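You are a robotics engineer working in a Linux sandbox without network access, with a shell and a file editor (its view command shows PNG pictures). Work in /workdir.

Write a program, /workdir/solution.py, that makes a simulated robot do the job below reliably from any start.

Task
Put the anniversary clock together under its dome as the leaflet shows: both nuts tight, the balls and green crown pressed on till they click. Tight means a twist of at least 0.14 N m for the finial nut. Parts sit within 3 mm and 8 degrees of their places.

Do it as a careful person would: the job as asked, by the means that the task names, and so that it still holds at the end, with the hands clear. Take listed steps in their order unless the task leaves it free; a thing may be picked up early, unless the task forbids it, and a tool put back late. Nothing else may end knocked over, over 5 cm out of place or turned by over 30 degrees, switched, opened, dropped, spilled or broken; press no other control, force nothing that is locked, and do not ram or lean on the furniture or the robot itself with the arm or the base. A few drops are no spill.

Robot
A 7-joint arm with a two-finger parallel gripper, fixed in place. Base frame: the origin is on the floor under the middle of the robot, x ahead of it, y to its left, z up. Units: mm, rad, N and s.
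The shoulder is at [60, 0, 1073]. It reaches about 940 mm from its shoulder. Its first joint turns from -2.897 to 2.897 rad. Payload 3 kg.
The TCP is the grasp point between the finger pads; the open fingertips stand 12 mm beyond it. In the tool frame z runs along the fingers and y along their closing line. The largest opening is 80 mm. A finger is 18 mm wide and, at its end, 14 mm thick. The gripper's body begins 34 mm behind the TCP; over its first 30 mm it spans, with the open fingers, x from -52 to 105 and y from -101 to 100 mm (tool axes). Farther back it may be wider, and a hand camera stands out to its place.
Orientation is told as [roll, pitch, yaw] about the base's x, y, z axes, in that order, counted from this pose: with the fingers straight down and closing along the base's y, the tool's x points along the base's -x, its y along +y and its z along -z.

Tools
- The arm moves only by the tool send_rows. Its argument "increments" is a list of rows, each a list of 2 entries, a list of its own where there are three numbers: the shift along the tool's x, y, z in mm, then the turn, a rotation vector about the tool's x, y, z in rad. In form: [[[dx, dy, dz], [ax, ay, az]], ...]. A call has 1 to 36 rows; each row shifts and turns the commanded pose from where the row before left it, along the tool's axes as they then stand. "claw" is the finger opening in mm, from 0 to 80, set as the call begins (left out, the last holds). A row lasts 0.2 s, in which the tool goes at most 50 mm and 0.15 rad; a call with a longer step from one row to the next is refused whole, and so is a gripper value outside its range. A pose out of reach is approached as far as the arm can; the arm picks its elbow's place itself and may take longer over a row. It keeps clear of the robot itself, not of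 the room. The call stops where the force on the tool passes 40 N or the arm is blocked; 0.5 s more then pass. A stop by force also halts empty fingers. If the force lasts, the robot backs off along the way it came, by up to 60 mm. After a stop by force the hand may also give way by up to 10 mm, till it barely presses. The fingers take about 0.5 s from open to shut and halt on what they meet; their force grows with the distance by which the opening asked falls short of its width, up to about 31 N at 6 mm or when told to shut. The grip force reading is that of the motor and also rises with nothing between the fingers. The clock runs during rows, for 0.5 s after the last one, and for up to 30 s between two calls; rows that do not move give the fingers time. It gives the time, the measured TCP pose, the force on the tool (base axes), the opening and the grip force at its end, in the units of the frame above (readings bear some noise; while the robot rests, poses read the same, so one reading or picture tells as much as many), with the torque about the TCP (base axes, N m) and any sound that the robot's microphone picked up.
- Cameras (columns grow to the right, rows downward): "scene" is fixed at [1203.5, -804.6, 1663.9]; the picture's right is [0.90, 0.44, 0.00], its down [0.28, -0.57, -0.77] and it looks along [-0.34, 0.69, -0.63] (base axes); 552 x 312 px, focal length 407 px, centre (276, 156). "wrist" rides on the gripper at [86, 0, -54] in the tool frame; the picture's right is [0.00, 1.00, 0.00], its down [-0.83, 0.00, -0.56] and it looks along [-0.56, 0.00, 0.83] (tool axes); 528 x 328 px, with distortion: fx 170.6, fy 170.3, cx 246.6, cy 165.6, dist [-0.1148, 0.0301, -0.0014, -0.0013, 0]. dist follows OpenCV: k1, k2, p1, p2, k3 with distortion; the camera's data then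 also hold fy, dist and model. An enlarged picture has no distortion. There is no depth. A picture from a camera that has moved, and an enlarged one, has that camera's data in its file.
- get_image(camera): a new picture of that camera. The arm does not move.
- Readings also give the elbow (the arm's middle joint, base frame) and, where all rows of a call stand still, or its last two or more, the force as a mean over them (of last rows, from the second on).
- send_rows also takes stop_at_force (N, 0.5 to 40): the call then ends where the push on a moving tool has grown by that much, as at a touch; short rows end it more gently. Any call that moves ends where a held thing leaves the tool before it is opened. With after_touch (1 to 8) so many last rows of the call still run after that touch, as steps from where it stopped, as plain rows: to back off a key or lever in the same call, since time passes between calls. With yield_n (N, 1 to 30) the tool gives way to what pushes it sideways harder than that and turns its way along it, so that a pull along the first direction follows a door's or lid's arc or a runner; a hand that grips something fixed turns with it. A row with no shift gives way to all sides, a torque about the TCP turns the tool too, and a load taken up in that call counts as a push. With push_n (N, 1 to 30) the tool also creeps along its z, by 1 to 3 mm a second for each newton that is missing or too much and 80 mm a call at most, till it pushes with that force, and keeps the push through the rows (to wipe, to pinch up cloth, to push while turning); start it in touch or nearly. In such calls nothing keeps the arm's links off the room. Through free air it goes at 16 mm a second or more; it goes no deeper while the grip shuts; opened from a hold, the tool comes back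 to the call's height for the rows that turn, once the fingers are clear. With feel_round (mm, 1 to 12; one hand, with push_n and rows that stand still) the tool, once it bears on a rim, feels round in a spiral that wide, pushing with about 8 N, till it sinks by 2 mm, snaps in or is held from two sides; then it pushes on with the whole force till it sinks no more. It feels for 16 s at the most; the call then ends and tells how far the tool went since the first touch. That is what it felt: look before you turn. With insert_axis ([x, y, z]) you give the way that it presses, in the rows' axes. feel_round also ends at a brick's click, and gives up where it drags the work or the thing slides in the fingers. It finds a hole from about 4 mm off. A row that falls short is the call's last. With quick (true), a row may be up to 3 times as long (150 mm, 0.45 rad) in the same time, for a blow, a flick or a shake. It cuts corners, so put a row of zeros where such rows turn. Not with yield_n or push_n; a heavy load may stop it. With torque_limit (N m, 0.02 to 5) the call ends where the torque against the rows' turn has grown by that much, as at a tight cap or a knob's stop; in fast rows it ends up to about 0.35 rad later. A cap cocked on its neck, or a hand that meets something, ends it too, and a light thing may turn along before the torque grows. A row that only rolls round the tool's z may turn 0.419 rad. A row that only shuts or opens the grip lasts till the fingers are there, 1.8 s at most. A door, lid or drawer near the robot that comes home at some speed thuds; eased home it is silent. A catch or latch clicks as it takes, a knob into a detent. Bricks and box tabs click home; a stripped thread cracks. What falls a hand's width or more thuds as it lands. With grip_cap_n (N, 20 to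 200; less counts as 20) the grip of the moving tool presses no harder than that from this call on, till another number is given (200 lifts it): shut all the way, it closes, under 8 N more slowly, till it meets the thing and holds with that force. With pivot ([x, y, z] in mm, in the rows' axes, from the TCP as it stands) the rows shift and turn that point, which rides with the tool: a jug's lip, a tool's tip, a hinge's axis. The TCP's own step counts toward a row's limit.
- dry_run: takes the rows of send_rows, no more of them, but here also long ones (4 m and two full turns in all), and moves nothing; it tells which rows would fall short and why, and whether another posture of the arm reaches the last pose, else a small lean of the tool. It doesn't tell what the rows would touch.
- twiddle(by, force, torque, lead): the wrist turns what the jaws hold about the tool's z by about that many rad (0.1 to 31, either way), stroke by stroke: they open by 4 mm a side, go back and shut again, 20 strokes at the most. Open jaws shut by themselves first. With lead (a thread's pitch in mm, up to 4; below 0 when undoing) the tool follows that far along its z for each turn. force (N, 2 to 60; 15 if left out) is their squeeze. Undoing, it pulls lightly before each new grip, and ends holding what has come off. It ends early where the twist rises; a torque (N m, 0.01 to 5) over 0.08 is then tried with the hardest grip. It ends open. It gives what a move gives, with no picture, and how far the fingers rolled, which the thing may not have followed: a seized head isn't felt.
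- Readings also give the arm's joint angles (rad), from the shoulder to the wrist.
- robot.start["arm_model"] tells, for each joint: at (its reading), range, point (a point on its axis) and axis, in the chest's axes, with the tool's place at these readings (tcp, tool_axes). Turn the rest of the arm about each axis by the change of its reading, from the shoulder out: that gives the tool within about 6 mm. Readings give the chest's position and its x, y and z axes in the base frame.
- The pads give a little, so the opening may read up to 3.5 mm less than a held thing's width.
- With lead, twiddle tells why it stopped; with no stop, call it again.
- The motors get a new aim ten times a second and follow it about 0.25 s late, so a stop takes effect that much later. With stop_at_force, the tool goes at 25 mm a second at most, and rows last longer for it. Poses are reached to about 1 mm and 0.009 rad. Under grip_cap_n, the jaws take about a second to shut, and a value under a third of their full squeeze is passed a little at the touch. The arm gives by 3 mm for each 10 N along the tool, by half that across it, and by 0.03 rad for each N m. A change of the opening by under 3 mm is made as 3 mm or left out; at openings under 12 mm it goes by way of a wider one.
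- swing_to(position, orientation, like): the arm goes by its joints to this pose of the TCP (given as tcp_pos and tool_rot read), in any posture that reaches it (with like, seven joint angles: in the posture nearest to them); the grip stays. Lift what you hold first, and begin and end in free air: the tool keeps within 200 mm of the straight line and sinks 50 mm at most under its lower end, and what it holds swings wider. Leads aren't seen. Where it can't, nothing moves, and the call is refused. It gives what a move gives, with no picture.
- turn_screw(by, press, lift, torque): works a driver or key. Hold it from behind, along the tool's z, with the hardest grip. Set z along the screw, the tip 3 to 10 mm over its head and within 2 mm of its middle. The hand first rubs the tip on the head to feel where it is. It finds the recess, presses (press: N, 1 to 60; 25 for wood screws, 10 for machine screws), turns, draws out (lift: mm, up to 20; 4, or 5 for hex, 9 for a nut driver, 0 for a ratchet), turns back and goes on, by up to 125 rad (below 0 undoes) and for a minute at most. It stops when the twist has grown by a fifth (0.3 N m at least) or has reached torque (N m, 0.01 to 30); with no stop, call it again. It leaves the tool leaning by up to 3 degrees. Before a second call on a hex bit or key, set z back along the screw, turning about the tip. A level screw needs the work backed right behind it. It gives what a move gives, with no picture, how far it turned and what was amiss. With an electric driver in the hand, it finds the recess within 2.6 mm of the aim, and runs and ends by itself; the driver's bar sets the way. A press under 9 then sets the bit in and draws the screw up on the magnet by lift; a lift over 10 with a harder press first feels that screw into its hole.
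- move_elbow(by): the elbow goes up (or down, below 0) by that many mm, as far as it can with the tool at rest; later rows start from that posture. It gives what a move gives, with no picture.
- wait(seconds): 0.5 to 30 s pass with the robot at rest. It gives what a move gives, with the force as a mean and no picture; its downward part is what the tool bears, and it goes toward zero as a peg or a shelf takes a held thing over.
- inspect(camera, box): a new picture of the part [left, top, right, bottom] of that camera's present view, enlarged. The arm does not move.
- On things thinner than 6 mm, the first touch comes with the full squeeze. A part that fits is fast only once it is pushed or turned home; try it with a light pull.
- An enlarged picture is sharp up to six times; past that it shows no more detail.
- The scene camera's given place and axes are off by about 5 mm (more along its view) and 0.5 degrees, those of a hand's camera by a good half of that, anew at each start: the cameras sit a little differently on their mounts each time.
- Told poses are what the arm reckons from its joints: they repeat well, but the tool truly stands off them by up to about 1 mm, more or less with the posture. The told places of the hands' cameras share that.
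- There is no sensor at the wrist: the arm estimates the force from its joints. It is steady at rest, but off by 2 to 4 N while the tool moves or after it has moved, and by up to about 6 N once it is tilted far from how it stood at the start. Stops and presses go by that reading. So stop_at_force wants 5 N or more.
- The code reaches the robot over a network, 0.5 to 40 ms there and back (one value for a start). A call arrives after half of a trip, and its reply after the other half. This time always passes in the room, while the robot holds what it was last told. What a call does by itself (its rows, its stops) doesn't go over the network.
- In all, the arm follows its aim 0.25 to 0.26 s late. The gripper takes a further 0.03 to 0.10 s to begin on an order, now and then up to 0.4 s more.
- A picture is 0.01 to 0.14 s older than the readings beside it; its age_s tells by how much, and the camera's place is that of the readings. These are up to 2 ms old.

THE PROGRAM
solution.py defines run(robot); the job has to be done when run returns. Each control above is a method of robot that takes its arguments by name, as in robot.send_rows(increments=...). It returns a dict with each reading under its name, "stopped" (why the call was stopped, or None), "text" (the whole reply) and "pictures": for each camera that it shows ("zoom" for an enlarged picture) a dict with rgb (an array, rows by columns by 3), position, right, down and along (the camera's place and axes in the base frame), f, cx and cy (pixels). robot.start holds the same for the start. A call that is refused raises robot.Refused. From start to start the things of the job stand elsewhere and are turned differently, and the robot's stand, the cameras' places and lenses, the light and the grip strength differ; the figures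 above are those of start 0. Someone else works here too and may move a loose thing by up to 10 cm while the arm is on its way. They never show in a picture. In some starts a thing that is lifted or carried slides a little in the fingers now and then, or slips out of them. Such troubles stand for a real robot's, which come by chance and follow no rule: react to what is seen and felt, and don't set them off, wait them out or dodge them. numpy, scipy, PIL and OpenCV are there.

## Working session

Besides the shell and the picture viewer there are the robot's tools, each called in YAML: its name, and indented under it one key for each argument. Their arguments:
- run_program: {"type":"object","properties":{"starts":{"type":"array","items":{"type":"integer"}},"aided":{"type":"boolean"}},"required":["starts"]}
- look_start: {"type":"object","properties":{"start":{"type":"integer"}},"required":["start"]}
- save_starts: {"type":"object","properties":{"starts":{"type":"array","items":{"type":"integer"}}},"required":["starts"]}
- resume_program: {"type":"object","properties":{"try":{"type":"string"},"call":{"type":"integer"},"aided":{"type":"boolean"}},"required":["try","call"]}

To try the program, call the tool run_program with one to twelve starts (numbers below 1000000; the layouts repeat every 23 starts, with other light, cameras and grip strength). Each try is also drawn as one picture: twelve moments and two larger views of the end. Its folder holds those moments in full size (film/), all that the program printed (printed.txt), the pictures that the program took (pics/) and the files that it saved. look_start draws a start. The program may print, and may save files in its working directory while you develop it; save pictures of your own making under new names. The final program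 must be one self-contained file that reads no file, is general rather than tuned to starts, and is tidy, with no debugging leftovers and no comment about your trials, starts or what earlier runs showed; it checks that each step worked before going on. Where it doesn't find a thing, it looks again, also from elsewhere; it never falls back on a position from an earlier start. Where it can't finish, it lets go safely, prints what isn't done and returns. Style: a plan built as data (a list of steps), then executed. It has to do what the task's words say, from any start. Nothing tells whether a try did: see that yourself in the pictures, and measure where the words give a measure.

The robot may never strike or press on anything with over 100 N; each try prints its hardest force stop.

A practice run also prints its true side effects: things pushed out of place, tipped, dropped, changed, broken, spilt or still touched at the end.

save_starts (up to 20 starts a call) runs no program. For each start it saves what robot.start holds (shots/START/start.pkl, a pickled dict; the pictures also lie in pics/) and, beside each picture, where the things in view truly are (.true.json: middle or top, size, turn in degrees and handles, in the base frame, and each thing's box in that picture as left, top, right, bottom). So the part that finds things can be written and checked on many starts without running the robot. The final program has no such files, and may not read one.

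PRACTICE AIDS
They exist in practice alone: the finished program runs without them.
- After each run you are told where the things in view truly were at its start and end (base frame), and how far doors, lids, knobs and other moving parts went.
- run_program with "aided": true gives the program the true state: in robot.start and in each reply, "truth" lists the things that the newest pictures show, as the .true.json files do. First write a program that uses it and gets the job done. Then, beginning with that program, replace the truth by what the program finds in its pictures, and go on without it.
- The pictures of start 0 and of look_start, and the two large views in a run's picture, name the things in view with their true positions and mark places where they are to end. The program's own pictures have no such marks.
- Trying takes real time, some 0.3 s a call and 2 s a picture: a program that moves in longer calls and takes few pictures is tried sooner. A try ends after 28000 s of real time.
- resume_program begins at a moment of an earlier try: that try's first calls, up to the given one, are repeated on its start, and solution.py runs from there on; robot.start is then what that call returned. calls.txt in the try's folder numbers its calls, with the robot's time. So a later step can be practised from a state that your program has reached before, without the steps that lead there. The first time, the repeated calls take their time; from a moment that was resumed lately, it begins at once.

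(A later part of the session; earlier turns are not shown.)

```bash
cd /workdir && cat src/j_worker.py src/y_plan.py
```

```text
# ---------------------------------------------------------------------------
# Handling the parts
# ---------------------------------------------------------------------------

LIGHT_TOUCH, HARDEST_PUSH = 6.0, 32.0
SIDE_GIVE = 0.18
TUMBLES = ((np.radians(66), 0), (np.radians(50), 3))
DEAR = 3.2
STRAYED = 5.5
NUDGES = [(0, 0, 0), (0, 0, 0), 1.5 * X, -1.5 * X, 1.5 * Y, -1.5 * Y]
NUT_SEAT, NUT_ROLL, NUT_PITCH = 109.6, 12 * np.pi, 1.0
NUT_TWIST, NUT_TURNING = 0.2, holds(Z * 6.4, 19, (0,), (7,))


@dataclass
class Fitting:
    """How a kind of part goes on. places: in the carrier's frame. travel: the way down its pin or rod.
    catch: how far short of its place it may be let go. finish: the skill that makes it fast.
    snug: whether its pin is worth feeling for. slides: how far it may be left to slide down a rod.
    further: how far past its place the hand goes on for a touch."""
    kind: Kind
    places: list
    travel: float
    catch: float
    finish: object
    snug: bool = True
    carrier: Kind = BASE
    slides: tuple = (0,)
    further: float = 1.0


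class Worker:
    def __init__(self, robot):
        self.arm, self.room = Arm(robot), Room()
        self.camera = Camera(robot, self.arm)
        self.planner = Planner(self.arm, self.camera, self.room)
        self.eyes = Eyes(self.arm, self.camera, self.room, self.planner)
        self.clicks_before = 0

    # ----- taking and letting go -----

    def close_on(self, thing, hold, access):
        """Bring the fingers from the hover pose to a hold, and shut them."""
        arm, goal = self.arm, thing.pose @ hold.pose
        if arm.follow([backed(goal, 25)], 20):
            goal = arm.trimmed(goal, backed(goal, 25))
            arm.follow(between(arm.aim, backed(goal, 6), 4) + between(backed(goal, 6), goal, 1.5), stop_at_force=TOUCH)
        if np.linalg.norm(arm.pose[:3, 3] - goal[:3, 3]) < 3:
            arm.grip(0)
            if max(hold.width - hold.play - 6, 1.5) < arm.opening < hold.width + 3:
                return
            arm.grip(access.opening)
        self.planner.failures.append(goal)
        arm.follow([backed(goal, access.hover)], 15)
        raise Trouble(f"the fingers did not get hold of the {thing.kind.name}")

    def approach(self, access):
        """Go to the hover pose of an access, with the fingers ready for it."""
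        self.arm.grip(access.opening)
        self.planner.travel(backed(access.pose, access.hover), access.angles)

    def take(self, thing, move):
        arm, room = self.arm, self.room
        self.approach(move.take)
        self.eyes.measure(thing)
        self.close_on(thing, move.hold, move.take)
        aside = carry(inverse(arm.pose), (thing.pose @ move.hold.pose)[:3, 3])[1]
        width = move.hold.width - move.hold.play * (arm.opening < move.hold.width - 6)
        room.held, room.grasp = thing, Hold(inverse(thing.pose) @ arm.pose @ frame(Y * aside), width)
        thing.built = False
        arm.follow([raised(arm.aim, LIFT)], 12)
        self.check_grip()

    def has_slipped(self):
        """Whether the held thing has left the fingers; it is then noted as lost."""
        thing = self.room.held
        thing.pose = self.arm.pose @ inverse(self.room.grasp.pose)
        if self.arm.opening < max(self.room.grasp.width - 8, 1.5):
            self.room.lose(thing)
        return self.room.held is None

    def check_grip(self):
        name = self.room.held.kind.name
        if self.has_slipped():
            raise Trouble(f"the {name} slipped out of the fingers")

    def lower(self, goal, travel, further):
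        """Lower the held part, slowly where it may meet something. A stage at the height of the one before makes up
        for the arm's miss there. Tells how far above the goal the part came to rest."""
        arm, aim, last_height = self.arm, goal, None
        stages = [(travel + 4, 8, TOUCH), (travel + 4, 2, TOUCH), (max(travel - 5, -further), 0.8, LIGHT_TOUCH)]
        stages += [(12, 5, TOUCH)] * (3 if travel > 100 else travel > 25) + [(-further, 1.5, TOUCH)] * (travel - 5 > -further)
        for height, stride, force in stages:
            if height == last_height:
                aim = arm.trimmed(aim, raised(goal, height), inverse(self.room.grasp.pose)[:3, 3])
            arm.follow([raised(aim, height)], stride, stop_at_force=force)
            last_height = height
            if arm.reply["stopped"]:
                break
        reached = arm.pose[2, 3]
        if reached - arm.aim[2, 3] > 1:
            arm.follow([raised(arm.aim, reached - arm.aim[2, 3])])
        self.check_grip()
        return reached - goal[2, 3]

    def insert(self, fitting, goal, travel):
        """Lower the held part onto its pin or rod, feeling for a snug one. Tells whether it went on."""
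        arm, part = self.arm, self.room.held
        height = self.lower(goal, travel, fitting.further)
        if fitting.snug and (part.righted or part.kind is not BALL):
            for urge in (lambda: arm.follow([raised(arm.aim, -height - 1)], 0.8, stop_at_force=TOUCH), arm.feel):
                if height >= fitting.catch:
                    urge()
                    self.check_grip()
                    height = arm.pose[2, 3] - goal[2, 3]
        return -fitting.further - 3 < height < fitting.catch and gap(arm.pose[:3, 3], goal[:3, 3]) < STRAYED

    def let_go(self, access):
        self.arm.grip(access.opening)
        self.room.held = None
        self.arm.follow([backed(self.arm.aim, access.hover)], 12)

    def put_down(self, move):
        """Stand the held thing on the table."""
        thing = self.room.held
        goal = move.seat.pose @ self.room.grasp.pose
        self.planner.travel(raised(goal, 40), move.put.angles)
        self.check_grip()
        self.lower(goal, 4, 2.0)
        self.let_go(move.put)
        thing.pose, thing.doubt = move.seat.pose, 3.0

    def put_aside(self, thing):
        """Move a loose thing to a free spot from where it is easier to take."""
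        rest = min(thing.kind.rests, key=lambda turn: abs(turn[2, 2] - thing.pose[2, 2]))
        move = self.planner.move(thing, self.planner.table_seats(thing, rest), thing.kind.holds + pinches(thing))
        if move is not None:
            self.take(thing, move)
            self.put_down(move)
        return move is not None

    def clear_round(self, part):
        """Move aside the nearest loose part that may keep the hand from this one."""
        others = [other for other in self.eyes.neighbours(part) if other.kind.holds]
        for other in sorted(others, key=lambda other: distance_from(other, [part.middle])[0] - 0.5 * other.kind.shape.high[2]):
            self.eyes.measure(other, 2)
            if self.put_aside(other):
                return

    def empty_hand(self):
        """Put down whatever is in the hand."""
        thing = self.room.held
        if thing is not None and not self.has_slipped():
            for rest in thing.kind.rests:
                seats = self.planner.table_seats(thing, rest)
                move = self.planner.move(thing, seats, [self.room.grasp])
                if move is not None:
                    return self.put_down(move)
            raise NoWay(f"there is no place to put the {thing.kind.name} down")

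    def regain(self):
        """After a trouble: free the hand, and find what is lost."""
        self.empty_hand()
        while self.room.lost:
            self.arm.grip(80)
            self.eyes.find_again(self.room.lost[0])
            self.room.lost.pop(0)

    # ----- building parts in -----

    def free_seats(self, fitting):
        carrier = self.room.all(fitting.carrier)[0]
        taken = [thing.pose[:3, 3] for thing in self.room.all(fitting.kind) if thing.built]
        poses = [carrier.pose @ place for place in fitting.places]
        return [Seat(raised(pose, slide), fitting.travel - slide, slide / 40, slide) for pose in poses
                for slide in fitting.slides if all(gap(pose[:3, 3], point) > 12 for point in taken)]

    def best_move(self, part, seats):
        """The best move of a part to a seat. One that is the same at both ends is noted with the better end up."""
        poses = [part.pose]
        if part.kind.either_way_up and part.tilt > 1:
            poses.append(part.pose @ frame(2 * part.kind.shape.middle, Y * np.pi))
        best, best_pose = None, part.pose
        for part.pose in poses:
            move = self.planner.move(part, seats, part.kind.holds)
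            if move is not None and (best is None or move.cost < best.cost):
                best, best_pose = move, part.pose
        part.pose = best_pose
        return best

    def measured(self, kind):
        """The base or the pendulum with all that is fixed to it, newly measured."""
        group = self.room.group(kind)
        self.eyes.measure(group, 2)
        return group

    def fetch(self, kind, seats):
        """Take a part of this kind in a hold that suits one of the seats."""
        parts = self.room.loose(kind)
        moves = [self.best_move(part, seats) if len(parts) > 1 else None for part in parts]
        part = parts[np.argmin([move.cost if move else np.inf for move in moves])]
        self.eyes.measure(part, 2)
        move = self.best_move(part, seats)
        if (move is None or move.cost - move.seat.cost > DEAR) and self.put_aside(part):
            self.eyes.measure(part, 2)
            move = self.best_move(part, seats)
        if move is None:
            self.clear_round(part)
            raise NoWay(f"there was no way to bring the {kind.name} to its place")
        self.take(part, move)
        self.eyes.check_held()
        return part, self.planner.move(part, seats, [self.room.grasp]) or move

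    def bring(self, fitting):
        """Fetch a part and leave it on its pin or rod."""
        arm, room = self.arm, self.room
        carrier = self.measured(fitting.carrier)
        if fitting.kind is BALL:
            carrier = self.offer_pin(fitting, carrier)
        part, move = self.fetch(fitting.kind, self.free_seats(fitting))
        seat, place = move.seat, inverse(carrier.pose) @ move.seat.pose
        self.planner.travel(raised(seat.pose @ room.grasp.pose, seat.travel + 35), move.put.angles)
        self.clicks_before = arm.clicks
        for nudge in NUDGES[:2 if part.kind is BALL else None]:
            self.check_grip()
            self.eyes.check_held()
            self.eyes.measure(carrier)
            goal = shifted(carrier.pose @ place @ room.grasp.pose, nudge)
            if self.insert(fitting, goal, seat.travel):
                self.let_go(move.put)
                part.pose, part.built, part.doubt = raised(carrier.pose @ place, -seat.slide), True, 0.0
                return part
            arm.follow([raised(goal, seat.travel + 35)], 8)
        if part.kind is BALL:
            self.right_ball(part)
        else:
            self.planner.failures.append(goal)
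        raise Trouble(f"the {part.kind.name} did not go on")

    def assemble(self, fitting):
        waiting = [part for part in self.room.all(fitting.kind) if part.built and not part.fast]
        part = waiting[0] if waiting else self.bring(fitting)
        fitting.finish(self, part)
        part.fast = True

    def see_seated(self, part):
        """Check by eye that a part has gone all the way down."""
        height = self.eyes.height_over(part)
        if height > 2.5:
            self.ease_down(part, height)
            raise Trouble(f"the {part.kind.name} stood too high")

    def ease_down(self, part, height):
        """Take hold of a part that hangs on its pin or rod, and feel it further down."""
        seated, part.pose = part.pose, raised(part.pose, height)
        try:
            found = self.planner.reach(part, part.kind.holds)
            if found is not None:
                hold, access = found
                self.approach(access)
                self.close_on(part, hold, access)
                self.arm.feel()
                self.let_go(access)
        finally:
            part.pose = seated

    def press_home(self, part):
        """Push straight down on a part with the shut fingertips, giving way to side forces, till it clicks."""
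        arm = self.arm
        height = self.eyes.height_over(part)
        if arm.clicks > self.clicks_before:
            return
        top = Z * (part.kind.shape.high[2] + max(height, 1.5) + 3)
        found = self.planner.reach(part, holds(top, 0, (0,), (12,)) + holds(top, 0, (0,), (12,), cost=0.3, asides=(-4, 4))
                                   + holds(top, 0, (-6, 6), (12,), cost=3))
        if found is None:
            raise NoWay(f"there is no way to press on the {part.kind.name}")
        goal = part.pose @ found[0].pose
        self.approach(found[1])
        arm.follow([raised(goal, 10)], 15)
        arm.follow([arm.trimmed(goal, raised(goal, 10))], 4, rest=2, stop_at_force=TOUCH)
        idle = arm.force
        for _ in range(30):
            push = arm.force - idle
            if arm.clicks > self.clicks_before or push[2] > HARDEST_PUSH or arm.reply["stopped"]:
                break
            arm.follow([shifted(arm.aim, [*(SIDE_GIVE * push[:2]), -1.0])], rest=2)
        arm.follow([raised(goal, 4), backed(goal, found[1].hover)], 10)
        if arm.clicks == self.clicks_before:
            raise Trouble(f"the {part.kind.name} did not click")

    def clear_sweep(self, nut):
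        """Move aside the loose parts that the hand would sweep over as it turns a nut."""
        for other in self.room.standing(*self.room.built()):
            obstacle = Obstacles([other], self.room.table)
            if other.kind.holds and min(obstacle.clearance(hand_shape(30), nut.pose @ hold.pose) for hold in NUT_TURNING) < 8:
                self.eyes.measure(other, 2)
                self.put_aside(other)

    def twiddle_home(self):
        """Turn the held nut till the twist rises to the torque, after all its turns or twice running. Tells whether it did."""
        rolled, rose = 0.0, False
        while rolled < NUT_ROLL + 25:
            reply = self.arm.call("twiddle", by=25 if rolled < 10 else 31, force=15, torque=NUT_TWIST, lead=NUT_PITCH)
            roll, rose_before, rose = abs(reply["fingers rolled"]), rose, "torque" in str(reply["stopped"])
            rolled += max(roll, 3)
            if rose and (rolled > NUT_ROLL - 4 or rose_before and roll < 1):
                return True
            if self.arm.opening < 10:
                break
        return False

    def screw_down(self, nut):
        """Run a nut down its rod from above, and draw it tight."""
        room = self.room
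        self.clear_sweep(nut)
        self.measured(BASE)
        nut.pose = raised(nut.pose, self.eyes.height_over(nut, 8))
        found = self.planner.reach(nut, NUT_TURNING)
        if found is None:
            raise NoWay("there is no way to turn the nut")
        hold, access = found
        self.approach(access)
        self.eyes.measure(room.group(BASE))
        self.close_on(nut, hold, access)
        tight = self.twiddle_home()
        self.let_go(access)
        nut.pose = raised(nut.pose, room.table + NUT_SEAT - nut.pose[2, 3])
        self.measured(BASE)
        if self.eyes.height_over(nut) > 2.5 or not tight:
            raise Trouble("the nut is not tight")

    # ----- a ball that does not lie on its flat -----

    def tumble(self, ball, hole):
        """Take a ball and put it down again, turned so as to bring its hole as far down as one hold allows."""
        centre, height = BALL_SHAPE.solids[0].at, Z * BALL_SHAPE.solids[0].radius
        ball.pose = frame((*ball.middle[:2], self.room.table) + height, Z * heading(hole)) @ inverse(centre)
        seats = [Seat(frame(spot + height, Z * yaw) @ frame(turn=Y * min(angle_between(hole, -Z), most)) @ inverse(centre), cost=cost)
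                 for most, cost in TUMBLES for spot in self.planner.free_spots(ball) for yaw in np.radians(range(0, 360, 45))]
        move = self.planner.move(ball, seats, holds(Z * 8.3, 19, range(-39, 40, 3), (8,), (0, 180)))
        if move is None:
            return self.put_aside(ball)
        self.take(ball, move)
        self.put_down(move)
        ball.pose = frame([*ball.middle[:2], self.room.table])

    def right_ball(self, ball):
        """Put the held ball down in the open, and turn it over till its hole shows from no side.
        One that seemed right before and still did not go on is first tipped, so as to bring its hole to light."""
        self.empty_hand()
        if ball.righted:
            ball.righted = False
            self.eyes.measure(ball, 2)
            self.tumble(ball, X)
        for _ in range(6):
            hole = self.eyes.hole_of(ball)
            if hole is None:
                ball.righted = True
                return
            self.tumble(ball, hole)

    # ----- the pendulum's turn -----

    def pendulum_yaw(self):
        base, pendulum = self.room.all(BASE)[0], self.room.all(PENDULUM)[0]
        return heading((inverse(base.pose) @ pendulum.pose)[:3, 0])

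    def turn_pendulum(self, pendulum, angle):
        """Turn the pendulum on its pin by its head, with the hand's width passing between the rods."""
        arm, room, planner = self.arm, self.room, self.planner
        head = room.all(PENDULUM)[0]
        choices = holds(Z * 48, 14.7, (0, -12, 12), (6,), np.degrees(np.array([0, np.pi]) - self.pendulum_yaw() - angle / 2))
        ways = [[turned(head.pose @ hold.pose, Z * share * angle, head.pose[:3, 3]) for share in np.linspace(0, 1, 7)]
                for hold in choices]
        others = planner.obstacles(*pendulum.members)
        for hold, way, cost in zip(choices, ways, planner.postures(np.array(ways))[1].max(1)):
            hold.cost = cost + 10 * max(3 - min(others.clearance(hand_shape(28), pose) for pose in way), 0)
        found = planner.reach(head, [hold for hold in choices if hold.cost < 20])
        if found is None:
            raise NoWay("there is no way to turn the pendulum")
        hold, access = found
        self.approach(access)
        self.eyes.measure(pendulum)
        self.close_on(head, hold, access)
        start = arm.aim
        arm.follow([turned(start, Z * share * angle, head.pose[:3, 3]) for share in np.linspace(0, 1, 16)[1:]], 25, rest=2)
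        room.put(pendulum, turned(pendulum.pose, Z * turn_between(start, arm.aim)[2]))
        self.let_go(access)
        return self.measured(PENDULUM)

    def offer_pin(self, fitting, pendulum):
        """Turn the pendulum till a bare pin stands where the hand gets at it between the rods."""
        def offered(angle):
            seats = [turned(seat.pose, Z * angle, pendulum.pose[:3, 3]) for seat in self.free_seats(fitting)]
            return any(self.planner.reach(Thing(BALL, pose), BALL.holds) for pose in seats)

        for _ in range(3):
            if offered(0):
                break
            askew = (self.pendulum_yaw() + np.pi / 4) % (np.pi / 2) - np.pi / 4
            pendulum = self.turn_pendulum(pendulum, (np.pi / 2 if offered(np.pi / 2) else -np.pi / 2) - askew)
        return pendulum

    def square_pendulum(self):
        """Leave the pendulum's arms along and across the line of the rods."""
        self.measured(BASE)
        pendulum = self.measured(PENDULUM)
        for _ in range(3):
            askew = (self.pendulum_yaw() + np.pi / 4) % (np.pi / 2) - np.pi / 4
            if abs(askew) < np.radians(3):
                return
            pendulum = self.turn_pendulum(pendulum, -askew)
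        raise Trouble("the pendulum stands askew")

    # ----- before and after -----

    def survey(self):
        self.eyes.survey()

    def make_room(self, fittings):
        """Move aside the parts that the growing clock would shut in."""
        room, clock = self.room, []
        for index, fitting in enumerate(fittings):
            gone = [thing for earlier in fittings[:index] for thing in room.loose(earlier.kind)]
            for part in room.loose(fitting.kind):
                if clock and distance_from(room.all(BASE)[0], [part.middle])[0] < 130:
                    present, room.things = room.things, room.standing(*gone) + clock
                    shut_in = self.planner.reach(part, part.kind.holds, LIFT) is None
                    room.things = present
                    if shut_in:
                        self.eyes.measure(part, 2)
                        self.put_aside(part)
            clock += [Thing(fitting.kind, room.all(BASE)[0].pose @ place) for place in fitting.places]

    def look_over(self, kinds):
        """Check through the dome that these parts still stand in their places."""
        for part in [part for kind in kinds for part in self.room.all(kind)]:
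            if not part.built or self.eyes.height_over(part) > 2.5:
                raise Trouble(f"the {part.kind.name} is out of its place")

    def stand_clear(self):
        self.arm.grip(80)
        self.eyes.overlook(self.arm.angles[0], 450)

    def give_up(self):
        """Let go of what is in the hand as safely as can be, and draw back."""
        try:
            self.empty_hand()
            self.stand_clear()
        except Trouble as trouble:
            print(f"could not stand clear: {trouble}")


# ---------------------------------------------------------------------------
# The plan, in the leaflet's order
# ---------------------------------------------------------------------------

ATTEMPTS = 12


def on_rods(height):
    return [frame((side * ROD_X, 0, height)) for side in (-1, 1)]


FIT_PENDULUM = Fitting(PENDULUM, [frame(Z * 34.7)], 25.3, 8, Worker.see_seated)
FIT_BALL = Fitting(BALL, [quarter(k) @ frame((PIN_CIRCLE, 0, 4.9)) for k in range(4)], 9.4, 4.5, Worker.press_home,
                   carrier=PENDULUM)
FIT_FOOT = Fitting(FOOT, on_rods(PLINTH_TOP), 90, 15, Worker.see_seated, snug=False, slides=(0, 25, 47, 60))
FIT_PILLAR = Fitting(PILLAR, on_rods(43), 78, 15, Worker.see_seated, snug=False, slides=(0, 25, 50))
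FIT_PLATFORM = Fitting(PLATFORM, [frame(Z * 105)], 16, 6, Worker.see_seated, snug=False)
FIT_NUT = Fitting(NUT, on_rods(116), 5, 3.6, Worker.screw_down)
FIT_MOVEMENT = Fitting(MOVEMENT, [frame(Z * 109.6) @ quarter(k) for k in (0, 2)], 9.5, 4, Worker.see_seated)
FIT_CROWN = Fitting(CROWN, [frame(Z * 183.6)], 8.2, 5, Worker.press_home)
FIT_DOME = Fitting(DOME, [frame(Z * 22)], 195, 7, Worker.see_seated, snug=False, further=8)

PLAN = [
    ("find the parts", Worker.survey),
    ("make room round the base", Worker.make_room, [FIT_FOOT, FIT_PILLAR, FIT_PLATFORM, FIT_NUT, FIT_MOVEMENT, FIT_CROWN]),
    ("put the pendulum on the centre pin", Worker.assemble, FIT_PENDULUM),
    *[(f"press ball {number} onto the pendulum", Worker.assemble, FIT_BALL) for number in (1, 2, 3, 4)],
    ("square the pendulum", Worker.square_pendulum),
    *[(f"put foot {number} on its rod", Worker.assemble, FIT_FOOT) for number in (1, 2)],
    *[(f"put pillar {number} on its rod", Worker.assemble, FIT_PILLAR) for number in (1, 2)],
    ("lay the platform on the pillars", Worker.assemble, FIT_PLATFORM),
    *[(f"screw nut {number} tight", Worker.assemble, FIT_NUT) for number in (1, 2)],
    ("stand the movement on the platform", Worker.assemble, FIT_MOVEMENT),
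    ("press the crown onto the movement", Worker.assemble, FIT_CROWN),
    ("set the dome over the clock", Worker.assemble, FIT_DOME),
    ("look the clock over", Worker.look_over, [MOVEMENT, CROWN]),
    ("stand clear", Worker.stand_clear),
]


def carry_out(worker, name, action, *arguments):
    """Do one step, trying again after a trouble. Tells whether it is done."""
    for _ in range(ATTEMPTS):
        try:
            worker.regain()
            action(worker, *arguments)
            print(f"done: {name}")
            return True
        except Trouble as trouble:
            print(f"trouble ({name}): {trouble}")
    return False


def run(robot):
    worker = Worker(robot)
    for index, step in enumerate(PLAN):
        if not carry_out(worker, *step):
            worker.give_up()
            print("not done: " + "; ".join(name for name, *_ in PLAN[index:]))
            return
```

```bash
cd /workdir && cat dev/z_dev.py dev/off.py dev/tt.sh; ls runs | tail -20; ls dev
```

```text
# ======================= dev only =======================
import time, traceback, pickle
NAMES={'clock base':BASE,'pendulum':PENDULUM,'pillar foot':FOOT,'clock pillar':PILLAR,'clock platform':PLATFORM,'clock movement':MOVEMENT,'glass dome':DOME,'pendulum ball':BALL,'finial nut':NUT,'clock crown':CROWN,'clock parts board':BOARD,'platform rest':REST,'clock leaflet':LEAFLET}
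DEV={'truth':[], 'f':None, 'n':0, 'pics':0}
def note(*a):
    DEV['f'].write('   # '+' '.join(str(np.round(x,2).tolist()) if isinstance(x,(np.ndarray,float,np.floating)) else str(x) for x in a)+'\n');DEV['f'].flush()
class Traced:
    def __init__(s,robot):
        s.r=robot;s.start=robot.start;s.Refused=robot.Refused;DEV['f']=s.f=open('trace.txt','w');s.n=0
    def __getattr__(s,name):
        def call(**k):
            s.n+=1;DEV['n']=s.n
            try: r=getattr(s.r,name)(**k)
            except s.Refused as e:
                s.f.write(f'{s.n} {name} REFUSED {e}\n');s.f.flush();s.n-=1;raise
            if 'truth' in r: DEV['truth']=r['truth']
            DEV['pics']+=len(r.get('pictures',{}))
            a={x:(len(y) if x=='increments' else np.round(y,2).tolist() if isinstance(y,(list,float)) else y) for x,y in k.items() if x not in('position','orientation','like')}
            skip=('clock','tcp_pos','tool_rot','force:','wrist_torque','grip_','joint','elbow','chest','stops so far','mean force','truth')
            extra=[l[:200] for l in r['text'].split('\n') if not l.startswith(skip)] if 'tcp_pos' in r else f"pic{DEV['pics']}"
            s.f.write(f"{s.n} {name} {a} -> {r.get('clock','')} {r.get('tcp_pos','')} {r.get('tool_rot','')} F{r.get('force','')} w{r.get('grip_width','')} {extra}\n");s.f.flush()
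            return r
        return call
def versus(thing):
    """error of the thing's middle against the truth"""
    name=[n for n,k in NAMES.items() if k.name==thing.kind.name][0];k=NAMES[name]
    c=[t for t in DEV['truth'] if t['name']==name]
    if not c: return ''
    m=carry(thing.pose,k.shape.middle+(Z*.7 if k is BALL else 0));t=min(c,key=lambda t:np.linalg.norm(np.array(t['centre'])-m))
    return f"ERR {np.round(m-t['centre'],1).tolist()} tilt {np.degrees(thing.tilt):.0f}/{t['tilt']} yaw {np.degrees(heading(thing.pose[:3,0])):.0f}/{t['yaw']}"
def wrap(cls,name,after):
    old=getattr(cls,name)
    def new(s,*a,**k):
        t=time.process_time()
        try: r=old(s,*a,**k)
        except Trouble as e:
            note(name,'TROUBLE',e);raise
        after(s,r,time.process_time()-t,*a,**k);return r
    setattr(cls,name,new)
_refine=refine
def refine(*a,**k):
    r=_refine(*a,**k);DEV['support']=np.array(r[1]);return r
SHAPES={id(v):k for k,v in list(globals().items()) if isinstance(v,Shape)};SHAPES.update({id(FINGERS[s]):f'FINGERS[{s}]' for s in (-1,1)})
LOG=[]
_look=Eyes.look_at
def look(s,thing,*a):
    v=_look(s,thing,*a);v.call=DEV['n']
    LOG.append(dict(call=v.call,pose=v.pose,tool=s.camera.tool_in(v),screens=[(SHAPES[id(sh)],p) for sh,p in v.screens],kind=thing.kind.name,prior=thing.pose,built=thing.built,held=thing is s.room.held,
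        members=[(m.kind.name,m.pose) for m in thing.members],truth=DEV['truth'],why=traceback.extract_stack()[-2].name,table=s.room.table))
    return v
Eyes.look_at=look
wrap(Eyes,'update',lambda s,r,t,th,views:note('update',th.kind.name,len(views),r,DEV.get('support'),th.pose[:3,3],versus(th)))
wrap(Eyes,'check_held',lambda s,r,t:note('held',s.room.held.kind.name,DEV.get('support'),'in tool',inverse(s.room.grasp.pose)[:3,3],inverse(s.room.grasp.pose)[:3,2],versus(s.room.held)))
wrap(Eyes,'height_over',lambda s,r,t,p,*a:note('height',p.kind.name,r,versus(p)))
wrap(Eyes,'survey',lambda s,r,t:[note('survey',t,'table',s.room.table,'mount',s.camera.error[:3,3],1000*turn_between(np.eye(4),s.camera.error))]+[note('  ',x.kind.name,x.middle) for x in s.room.things])
wrap(Planner,'move',lambda s,r,t,th,*a:note('move',th.kind.name,f'{t:.1f}s',r and ('cost',round(float(r.cost),2),'slide',r.seat.slide,'open',r.take.opening,r.put.opening,'take z',r.take.pose[:3,2].round(2).tolist(),'put z',r.put.pose[:3,2].round(2).tolist(),'in tool',inverse(r.hold.pose)[:3,3].round(1).tolist())))
wrap(Worker,'lower',lambda s,r,t,*a:note('lower ->',r,versus(s.room.held)))
wrap(Worker,'insert',lambda s,r,t,f,g,tr:note('insert ->',r,s.room.held.kind.name,s.arm.pose[:3,3]-g[:3,3]))
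wrap(Eyes,'hole_of',lambda s,r,t,b:note('hole',r,versus(b)))
STATES={}
def snapshot(w,tag):
    r=w.room;enc=lambda t:dict(kind=t.kind.name,**{k:v for k,v in vars(t).items() if k not in('kind','members')})
    STATES[DEV['n']]=dict(tag=tag,things=[enc(t) for t in r.things],lost=[enc(t) for t in r.lost],held=r.things.index(r.held) if r.held else None,
        grasp=r.grasp and vars(r.grasp).copy(),table=r.table,bare=r.bare_points,mistaken=[enc(t) for t in r.mistaken],error=w.camera.error,mounts=list(w.camera.mounts),sector=w.eyes.sector,aim=w.arm.aim,
        reply={k:v for k,v in w.arm.reply.items() if k not in('pictures','truth')},start={k:v for k,v in w.arm.robot.start.items() if k not in('pictures','truth')},truth=DEV['truth'])
def restore(w,S):
    K={k.name:k for k in NAMES.values()};dec=lambda d:Thing(**dict(d,kind=K[d['kind']]));r=w.room
    r.things=[dec(d) for d in S['things']];r.lost=[dec(d) for d in S['lost']];r.held=None if S['held'] is None else r.things[S['held']]
    r.grasp=S['grasp'] and Hold(**S['grasp']);r.table=S['table'];r.bare_points=S['bare'];w.camera.error=S['error'];w.camera.mounts=S['mounts'];w.eyes.sector=S['sector'];w.arm.aim=S['aim']
_regain=Worker.regain
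def regain(s):
    snapshot(s,DEV.get('step'));note('STATE',DEV['n']);return _regain(s)
Worker.regain=regain
_carry_out=carry_out
def carry_out(worker,name,*a):
    note('=====',name);t=time.time();c=time.process_time();DEV['worker']=worker;DEV['step']=name
    r=_carry_out(worker,name,*a)
    note('end',name,r,f'{time.time()-t:.0f}s real {time.process_time()-c:.0f}s cpu')
    return r
_print=print
def print(*a):
    note('PRINT',*a)
    if not str(a[0]).startswith('done'): _print(f"[{DEV['n']}]",*a)
_run=run
RESUME=None
def resumed(robot):
    """RESUME=(state, number of steps)"""
    S,count=RESUME
    pics={c:robot.get_image(camera=c)['pictures'][c] for c in('scene','wrist')}
    robot.start={**S['start'],**S['reply'],'pictures':pics}
    w=Worker(robot);restore(w,S);i=[p[0] for p in PLAN].index(S['tag'])
    for step in PLAN[i:i+count]:
        if not carry_out(w,*step): break
def run(robot):
    t=time.time()
    try: (resumed if RESUME else _run)(Traced(robot))
    except Exception: _print(traceback.format_exc()[-1500:]);note(traceback.format_exc())
    pickle.dump(LOG,open('looks.pkl','wb'));pickle.dump(STATES,open('states.pkl','wb'))
    _print(f"calls {DEV['n']} pics {DEV['pics']} real {time.time()-t:.0f}s cpu {time.process_time():.0f}s mem {__import__('resource').getrusage(0).ru_maxrss//1024}")
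import json,glob,sys,os,pickle
from PIL import Image
for f in sorted(glob.glob('/workdir/src/[a-y]_*.py')): exec(open(f).read())
from scipy.spatial import cKDTree
np.set_printoptions(precision=2,suppress=True,linewidth=170)
def pic(run,n):
    f=glob.glob(f'/workdir/runs/{run}*/pics/{n:03d}_*.png')[0]
    d=json.load(open(f[:-4]+'.json'));d['rgb']=np.array(Image.open(f).convert('RGB'));return d
def draw(view,items,k=2,crop=None,flip=False):
    im=cv2.resize(view.rgb,None,fx=k,fy=k,interpolation=cv2.INTER_CUBIC);allp=[]
    for sh,pose in items:
        p,_=view.outline(sh,pose);px=(view.project(p)+.5)*k-.5;allp.append(px)
        for u,v in px: cv2.circle(im,(int(u*8),int(v*8)),6,(255,0,255),-1,cv2.LINE_AA,3)
    if crop is not None and len(np.concatenate(allp)):
        a=np.concatenate(allp);lo=np.maximum(a.min(0)-crop,0).astype(int);hi=(a.max(0)+crop).astype(int)
        im=im[lo[1]:hi[1],lo[0]:hi[0]]
    return im[::-1,::-1] if flip else im
def sheet(ims,out='/workdir/pics/m.png',W=1700):
    x=y=h=0;pos=[]
    for im in ims:
        if x+im.shape[1]>W and x: x=0;y+=h;h=0
        pos.append((x,y));x+=im.shape[1];h=max(h,im.shape[0])
    S=np.zeros((y+h,max(p[0]+i.shape[1] for p,i in zip(pos,ims)),3),np.uint8)
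    for (x,y),im in zip(pos,ims): S[y:y+im.shape[0],x:x+im.shape[1]]=im
    Image.fromarray(S).save(out)
def fit_params(build,x0,sig,reaches=(1.5,0.8,0.4,0.25),its=2):
    """build(x)->list of (view,shape,pose,mount)"""
    names=list(x0);x=np.array([x0[n] for n in names],float);xs=x.copy();sg=np.array([sig.get(n,sig.get('*',2.0)) for n in names])
    free=[i for i in range(len(x)) if sg[i]>0]
    B=lambda x:build(dict(zip(names,x)))
    def lines(x,occl):
        out=[]
        for v,sh,pose,m in B(x):
            v.pose=v.told@m
            p,w=v.outline(sh,pose) if occl else sh.lines(pose,v.eye)
            out.append((v,)+v.across(p,w)+(v.scale(carry(pose,sh.middle)),p))
        return out
    for reach in reaches:
      for _ in range(its):
        obs=[]
        for v,px,n,sc,p in lines(x,True):
            o,t=v.edge_offsets(px,n,max(1,reach*sc));obs.append((px+n*o[:,None],t/(1+(o/sc/max(.6*reach,.6/sc))**2)**2,p,n))
        def res(x):
            r=[]
            for (v,px,n,sc,p),(e,w,p0,n0) in zip(lines(x,False),obs):
                i=cKDTree(np.c_[p,np.abs(n)*.5]).query(np.c_[p0,np.abs(n0)*.5])[1];nn=n[i]*np.sign((n[i]*n0).sum(1))[:,None]
                r.append(((e-px[i])*nn).sum(1)/sc*np.sqrt(w))
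            return np.concatenate(r)
        r0=res(x);J=[]
        for i in free:
            h=min(sg[i]*0.02,0.05);y=x.copy();y[i]+=h;d=(res(y)-r0)/h;J.append(d*sg[i])
        J=np.array(J).T/0.3
        H=J.T@J+np.eye(len(free))
        x[free]+=sg[free]*np.linalg.solve(H,-J.T@r0/0.3-(x-xs)[free]/sg[free])
    sd=np.sqrt(np.diag(np.linalg.inv(H)))*sg[free]
    print('rms',np.sqrt((r0**2).sum()/sum(o[1].sum() for o in obs)),' '.join(f'{names[i]}={x[i]:.4g}({s:.1g})' for i,s in zip(free,sd)))
    B(x);lines(x,False)
    return dict(zip(names,x))
def mount(p): return frame([p['mx'],p['my'],p['mz']],[p['ma'],p['mb'],p['mc']])
M0=dict(mx=0,my=0,mz=0,ma=0,mb=0,mc=0);MS=dict(mx=3,my=3,mz=3,ma=.006,mb=.006,mc=.006)
def hough(views,pose,rr,zz,k=4):
    out=np.zeros((len(zz),len(rr)));ring=circle(1,90)
    for v in views:
        F=v.edge_field(0.7)
        for i,z in enumerate(zz):
            P=np.concatenate([ring[None]*rr[:,None,None],np.full((len(rr),90,1),z)],2).reshape(-1,3)
            Wd=np.tile(np.c_[-ring[:,1],ring[:,0],np.zeros(90)],(len(rr),1))
            px,n=v.across(carry(pose,P),Wd@pose[:3,:3].T)
            s=(sample(F,px)*np.c_[n[:,0]**2-n[:,1]**2,2*n[:,0]*n[:,1]]).sum(1)*v.shows(px)
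            out[i]+=np.maximum(s,0).reshape(len(rr),90).mean(1)
    return out
def side(view,pose,rmax,z0,z1,k=12,grid=5):
    """picture resampled on the plane through the lathe axis that faces the eye"""
    ax=pose[:3,2];e=unit(np.cross(ax,view.eye-pose[:3,3]))
    r,z=np.meshgrid(np.arange(-rmax,rmax,1/k),np.arange(z1,z0,-1/k))
    im=sample(view.rgb,view.project(pose[:3,3]+r[...,None]*e+z[...,None]*ax)).copy()
    im=(255*(im/255.)**.7).astype(np.uint8)
    for g in np.arange(-200,300,grid):
        if -rmax<=g<rmax: im[::4,int(round((g+rmax)*k))]=(0,255,255)
        if z0<g<=z1: im[int(round((z1-g)*k)),::4]=(0,255,255);cv2.putText(im,str(g),(0,int((z1-g)*k)),0,.35,(255,255,0))
    return im
def load(run): return pickle.load(open(glob.glob(f'/workdir/runs/{run}/log.pkl')[0],'rb'))
class Fake: pass
def truth_pose(t,shape):
    R=Rotation.from_euler('ZY',[t['yaw'],t['tilt']],degrees=True).as_matrix()
    return frame(np.array(t['centre'])-R@shape.middle,R)
def fake_camera(D):
    r=Fake();r.start=D['start'];arm=Arm(r);cam=Camera(r,arm)
    cam.mounts+=[inverse(d['T'])@View(d).told for d in D['log'] if 'wide' in d['tag']]
    for d in D['log']:
        if d['tag']=='finger':
            v=View(d)
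            for side,f in FINGER_LINES.items():
                pose=cam.tool_in(v)@frame(Y*side*d['g']/2)
                if v.shows(v.project(carry(pose,f.middle))): cam.finger_sightings.append((View(d),f,pose))
    return cam
exec(open('/workdir/dev/aid.py').read())
import re
def pc(run,call):
    """the picture taken by a traced call"""
    d=sorted(glob.glob(f'/workdir/runs/{run}*'))[0]
    k=[int(l.split('pic')[-1]) for l in open(d+'/trace.txt') if l.startswith(f'{call} ')][0]
    fs=sorted([f for f in glob.glob(d+'/pics/*.png') if not os.path.basename(f).startswith('000')],key=lambda f:int(os.path.basename(f).split('_')[0]))
    f=fs[k-1];p=json.load(open(f[:-4]+'.json'));p['rgb']=np.array(Image.open(f).convert('RGB'));return p
def show(run,calls,W=1600,k=1):
    ims=[]
    for n in calls:
        im=cv2.resize(pc(run,n)['rgb'],None,fx=k,fy=k,interpolation=cv2.INTER_AREA);cv2.putText(im,str(n),(4,16),0,.6,(255,0,255),2);ims.append(im)
    sheet(ims,W=W)
KINDS={k.name:k for k in NAMES.values()}
def looks(run):
    return pickle.load(open(sorted(glob.glob(f'/workdir/runs/{run}*'))[0]+'/looks.pkl','rb'))
def view_of(run,L):
    v=View(pc(run,L['call']));v.pose=L['pose'];v.screens=[(eval(n),p) for n,p in L['screens']];return v
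def true_of(L):
    k=KINDS[L['kind']];name=[n for n,x in NAMES.items() if x is k][0];m=carry(L['prior'],k.shape.middle)
    c=[t for t in L['truth'] if t['name']==name]
    return min(c,key=lambda t:np.linalg.norm(np.array(t['centre'])-m)) if c else None
def state(run,call):
    """a Worker restored from a saved state (no robot)"""
    d=sorted(glob.glob(f'/workdir/runs/{run}*'))[0]
    SS=pickle.load(open(d+'/states.pkl','rb'));S=SS[call]
    pics={}
    for c in('scene','wrist'):
        f=f'/workdir/start0/pics/000_{c}.png';p=json.load(open(f[:-4]+'.json'));p['rgb']=np.array(Image.open(f).convert('RGB'));pics[c]=p
    r=Fake();r.start={**S['start'],**S['reply'],'pictures':pics}
    w=Worker(r);K={k.name:k for k in NAMES.values()};dec=lambda d:Thing(**dict(d,kind=K[d['kind']]));r=w.room
    r.things=[dec(d) for d in S['things']];r.lost=[dec(d) for d in S['lost']];r.held=None if S['held'] is None else r.things[S['held']]
    r.grasp=S['grasp'] and Hold(**S['grasp']);r.table=S['table'];r.bare_points=S['bare'];w.camera.error=S['error'];w.camera.mounts=S['mounts'];w.eyes.sector=S['sector'];w.arm.aim=S['aim'];w.S=S
    return w
#!/bin/bash
# tt.sh run from to : trace between two calls without pictures and swings
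f=$(ls -d /workdir/runs/$1*|head -1)/trace.txt
awk -v a=$2 -v b=$3 '/^[0-9]/{n=$1} n>=a&&n<=b' $f | grep -v "inspect\|get_image" | grep -v "${4:-swing_to.*\[\]$}" | sed "s/'increments': /n/; s/'stop_at_force'/saf/; s/send_rows //; s/ \[\]$//; s/, /,/g" | cut -c1-${W:-210}
041_start6
041_start9
042_start12
042_start16
042_start17
042_start19
042_start29
042_start43
043_start16
043_start24
043_start30
043_start33
043_start38
043_start41
044_start25
044_start26
044_start27
044_start33
044_start44
044_start45
aid.py
b1.py
b2.py
b3.py
b4.py
bare46.npy
bare47.npy
bare48.npy
bare49.npy
bare50.npy
bare51.npy
bare52.npy
bare53.npy
bare54.npy
bare55.npy
bare56.npy
bare57.npy
bare58.npy
bare59.npy
bare60.npy
bare61.npy
bare62.npy
bare63.npy
bare64.npy
bare65.npy
bare66.npy
bare67.npy
bare68.npy
build.sh
c1.py
c2.py
d1.py
d2.py
d3.py
d4.py
d5.py
data.py
e1.py
e2.py
e3.py
e4.py
e5.py
found46.pkl
found47.pkl
found48.pkl
found49.pkl
found50.pkl
found51.pkl
found52.pkl
found53.pkl
found54.pkl
found55.pkl
found56.pkl
found57.pkl
found58.pkl
found59.pkl
found60.pkl
found61.pkl
found62.pkl
found63.pkl
found64.pkl
found65.pkl
found66.pkl
found67.pkl
found68.pkl
h1.py
h2.py
h3.py
m1.py
m10.py
m11.py
m12.py
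m13.py
m14.py
m15.py
m16.py
m17.py
m18.py
m2.py
m3.py
m4.py
m5.py
m6.py
m7.py
m8.py
m9.py
off.py
p007.pkl
p008.pkl
p008b.pkl
resume.py
slips.py
sub.py
t1.py
t2.py
t3.py
t4.py
t5.py
t6.py
t7.py
t8.py
tt.sh
x1.py
x2.py
x3.py
x4.py
xlib.py
z_dev.py
z_exp.py
```

```bash
cd /workdir && grep -n "PRINT\|=====\|update foot\|update nut\|held foot\|held nut\|survey\|#    " runs/044_start45/trace.txt | cut -c1-200 | head -90
```

```text
1:   # ===== find the parts
43:   # survey 22.71 table 739.68 mount [-0.16, 0.54, 0.26] [-7.66, -6.36, 1.66]
44:   #    base [601.97, 226.96, 800.18]
45:   #    board [411.55, 340.4, 749.18]
46:   #    leaflet [829.17, 550.42, 871.82]
47:   #    dome [976.85, 60.95, 859.83]
48:   #    rest [712.81, 19.57, 748.18]
49:   #    movement [828.83, 220.25, 780.78]
50:   #    platform [506.37, 142.18, 746.68]
51:   #    pillar [493.5, 554.84, 770.68]
52:   #    pillar [705.84, 152.67, 770.68]
53:   #    pendulum [728.09, 396.16, 768.58]
54:   #    foot [650.5, 332.54, 745.68]
55:   #    ball [556.81, 550.12, 749.46]
56:   #    ball [414.61, 190.88, 749.46]
57:   #    crown [330.22, 485.54, 747.52]
58:   #    ball [630.06, 389.53, 749.46]
59:   #    foot [773.78, 75.53, 745.68]
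60:   #    nut [847.66, -102.41, 749.23]
61:   #    ball [408.36, 360.11, 760.16]
62:   #    nut [329.77, 438.8, 754.68]
63:   # PRINT done: find the parts
65:   # ===== make room round the base
67:   # PRINT done: make room round the base
69:   # ===== put the pendulum on the centre pin
123:   # PRINT done: put the pendulum on the centre pin
125:   # ===== press ball 1 onto the pendulum
204:   # PRINT done: press ball 1 onto the pendulum
206:   # ===== press ball 2 onto the pendulum
276:   # PRINT done: press ball 2 onto the pendulum
278:   # ===== press ball 3 onto the pendulum
370:   # PRINT done: press ball 3 onto the pendulum
372:   # ===== press ball 4 onto the pendulum
488:   # PRINT trouble (press ball 4 onto the pendulum): the ball did not go on
551:   # PRINT done: press ball 4 onto the pendulum
553:   # ===== square the pendulum
571:   # PRINT done: square the pendulum
573:   # ===== put foot 1 on its rod
595:   # update foot 2 True [0.3, 0.33] [776.22, 77.47, 739.86] ERR [123.2, -257.5, -0.1] tilt 0/0 yaw 0/20.0
604:   # update foot 1 True [0.35] [775.18, 74.71, 739.85] ERR [122.2, -260.3, -0.2] tilt 0/0 yaw 0/20.0
611:   # held foot [0.41] in tool [-6.77, 0.09, 16.5] [0.73, -0.0, -0.68] ERR [122.9, -262.7, 46.5] tilt 47/0 yaw 5/20.0
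617:   # held foot [0.22] in tool [-6.77, 0.09, 16.5] [0.73, -0.0, -0.68] ERR [-15.9, -142.0, 155.7] tilt 0/0 yaw 15/20.0
630:   # held foot [0.2] in tool [-6.77, 0.09, 16.5] [0.73, -0.0, -0.68] ERR [-17.0, -142.1, 155.3] tilt 0/0 yaw 15/20.0
643:   # held foot [0.18] in tool [-6.77, 0.09, 16.5] [0.73, -0.0, -0.68] ERR [-16.8, -141.9, 155.8] tilt 0/0 yaw 15/20.0
656:   # held foot [0.18] in tool [-6.77, 0.09, 16.5] [0.73, -0.0, -0.68] ERR [-15.4, -142.3, 155.9] tilt 0/0 yaw 15/20.0
669:   # held foot [0.19] in tool [-6.77, 0.09, 16.5] [0.73, -0.0, -0.68] ERR [-18.9, -142.1, 155.5] tilt 0/0 yaw 15/20.0
682:   # held foot [0.24] in tool [-6.77, 0.09, 16.5] [0.73, -0.0, -0.68] ERR [-16.9, -140.4, 155.1] tilt 0/0 yaw 15/20.0
694:   # PRINT trouble (put foot 1 on its rod): the foot did not go on
724:   # update foot 2 True [0.26, 0.33] [224.55, 543.4, 739.74] ERR [-105.5, 101.4, -4.3] tilt 0/90 yaw 90/-127.0
729:   # update foot 1 False [0.01] [224.55, 543.4, 739.74] ERR [-105.5, 101.4, -4.3] tilt 0/90 yaw 90/-127.0
734:   # update foot 2 False [0.01, 0.01] [224.55, 543.4, 739.74] ERR [-105.5, 101.4, -4.3] tilt 0/90 yaw 90/-127.0
735:   # PRINT trouble (put foot 1 on its rod): the foot is not where it was
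773:   # update foot 2 True [0.21, 0.36] [266.69, 601.01, 739.72] ERR [-63.3, 159.0, -4.3] tilt 0/90 yaw 0/-127.0
778:   # update foot 1 True [0.26] [266.83, 600.67, 739.69] ERR [-63.2, 158.7, -4.3] tilt 0/90 yaw 0/-127.0
784:   # held foot [0.2] in tool [0.44, 0.0, 14.31] [0.0, 0.0, -1.0] ERR [-63.3, 158.4, 45.9] tilt 0/90 yaw 0/-127.0
790:   # held foot [0.1] in tool [0.44, 0.0, 14.31] [0.0, 0.0, -1.0] ERR [-16.6, -140.8, 156.5] tilt 0/0 yaw -59/20.0
802:   # held foot [0.11] in tool [0.44, 0.0, 14.31] [0.0, 0.0, -1.0] ERR [-17.0, -142.1, 155.2] tilt 0/0 yaw -59/20.0
814:   # held foot [0.18] in tool [0.44, 0.0, 14.31] [0.0, 0.0, -1.0] ERR [-17.0, -142.3, 155.3] tilt 0/0 yaw -59/20.0
826:   # held foot [0.11] in tool [0.44, 0.0, 14.31] [0.0, 0.0, -1.0] ERR [-16.0, -142.3, 155.2] tilt 0/0 yaw -60/20.0
838:   # held foot [0.12] in tool [0.44, 0.0, 14.31] [0.0, 0.0, -1.0] ERR [-18.1, -143.0, 155.4] tilt 0/0 yaw -60/20.0
850:   # held foot [0.07] in tool [0.44, 0.0, 14.31] [0.0, 0.0, -1.0] ERR [-16.9, -140.8, 156.2] tilt 0/0 yaw -60/20.0
861:   # PRINT trouble (put foot 1 on its rod): the foot did not go on
893:   # update foot 2 True [0.33, 0.3] [236.77, 551.2, 739.66] ERR [-93.2, 109.2, -4.3] tilt 0/90 yaw -15/-127.0
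898:   # update foot 1 True [0.29] [235.9, 551.79, 739.62] ERR [-94.1, 109.8, -4.4] tilt 0/90 yaw -15/-127.0
904:   # held foot [0.2] in tool [-0.37, -0.03, 15.98] [-0.0, 0.0, -1.0] ERR [-94.0, 108.6, 44.7] tilt 0/90 yaw -15/-127.0
909:   # held foot [0.15] in tool [-0.37, -0.03, 15.98] [-0.0, 0.0, -1.0] ERR [-85.6, -73.0, 155.7] tilt 0/0 yaw -60/20.0
919:   # held foot [0.2] in tool [-0.37, -0.03, 15.98] [-0.0, 0.0, -1.0] ERR [-85.7, -75.0, 155.5] tilt 0/0 yaw -60/20.0
929:   # held foot [0.2] in tool [-0.37, -0.03, 15.98] [-0.0, 0.0, -1.0] ERR [-85.6, -74.8, 155.4] tilt 0/0 yaw -60/20.0
939:   # held foot [0.17] in tool [-0.37, -0.03, 15.98] [-0.0, 0.0, -1.0] ERR [-83.7, -74.5, 155.1] tilt 1/0 yaw -60/20.0
949:   # held foot [-0.08] in tool [-0.37, -0.03, 15.98] [-0.0, 0.0, -1.0] ERR [-87.0, -74.8, 155.2] tilt 0/0 yaw -60/20.0
959:   # held foot [-0.04] in tool [-0.37, -0.03, 15.98] [-0.0, 0.0, -1.0] ERR [-85.7, -72.6, 155.5] tilt 0/0 yaw -60/20.0
968:   # PRINT trouble (put foot 1 on its rod): the foot did not go on
1001:   # update foot 2 True [0.22, 0.29] [233.68, 551.55, 739.61] ERR [-96.3, 109.5, -4.4] tilt 0/90 yaw -15/-127.0
1006:   # update foot 1 False [0.25] [233.68, 551.55, 739.61] ERR [-96.3, 109.5, -4.4] tilt 0/90 yaw -15/-127.0
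1011:   # update foot 2 True [0.25, 0.38] [234.75, 550.08, 739.63] ERR [-95.2, 108.1, -4.4] tilt 0/90 yaw -15/-127.0
1018:   # held foot [0.39] in tool [-10.07, -0.03, 11.31] [0.88, 0.0, -0.47] ERR [-99.3, 106.1, 46.6] tilt 62/90 yaw -36/-127.0
1023:   # held foot [0.29] in tool [-10.88, 0.01, 11.81] [0.88, 0.0, -0.48] ERR [-84.9, -74.9, 154.1] tilt 1/0 yaw -105/20.0
1036:   # held foot [0.24] in tool [-10.88, 0.01, 11.81] [0.88, 0.0, -0.48] ERR [-85.5, -72.9, 156.8] tilt 0/0 yaw -105/20.0
1049:   # held foot [0.28] in tool [-12.3, -0.07, 12.6] [0.88, 0.0, -0.48] ERR [-85.2, -72.4, 155.2] tilt 0/0 yaw -106/20.0
1062:   # held foot [0.28] in tool [-12.81, -0.1, 12.88] [0.88, 0.0, -0.48] ERR [-83.1, -72.1, 155.9] tilt 0/0 yaw -105/20.0
1075:   # held foot [0.2] in tool [-12.81, -0.1, 12.88] [0.88, 0.0, -0.48] ERR [-87.2, -71.2, 156.8] tilt 0/0 yaw -105/20.0
1088:   # held foot [0.3] in tool [-14.28, -0.04, 13.73] [0.87, 0.0, -0.48] ERR [-86.1, -71.2, 155.2] tilt 0/0 yaw -105/20.0
1100:   # PRINT trouble (put foot 1 on its rod): the foot did not go on
1132:   # update foot 2 True [0.87, 0.94] [653.64, 332.92, 739.72] ERR [0.6, -2.1, -0.3] tilt 0/0 yaw 0/20.0
1139:   # update foot 1 True [0.85] [653.45, 333.01, 739.74] ERR [0.5, -2.0, -0.3] tilt 0/0 yaw 0/20.0
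1145:   # held foot [0.87] in tool [-0.84, 0.13, 16.39] [0.0, -0.0, -1.0] ERR [0.3, -0.9, -1.0] tilt 0/0 yaw -0/20.0
1150:   # held foot [0.89] in tool [-0.93, 0.16, 16.48] [0.0, -0.0, -1.0] ERR [-0.4, -1.5, -1.0] tilt 0/0 yaw -15/6.0
1167:   # PRINT done: put foot 1 on its rod
1169:   # ===== put foot 2 on its rod
1184:   # update foot 2 False [0.44, 0.17] [231.9, 544.92, 750.18] ERR [-95.1, 108.1, 0.2] tilt 90/90 yaw -30/-127.0
```

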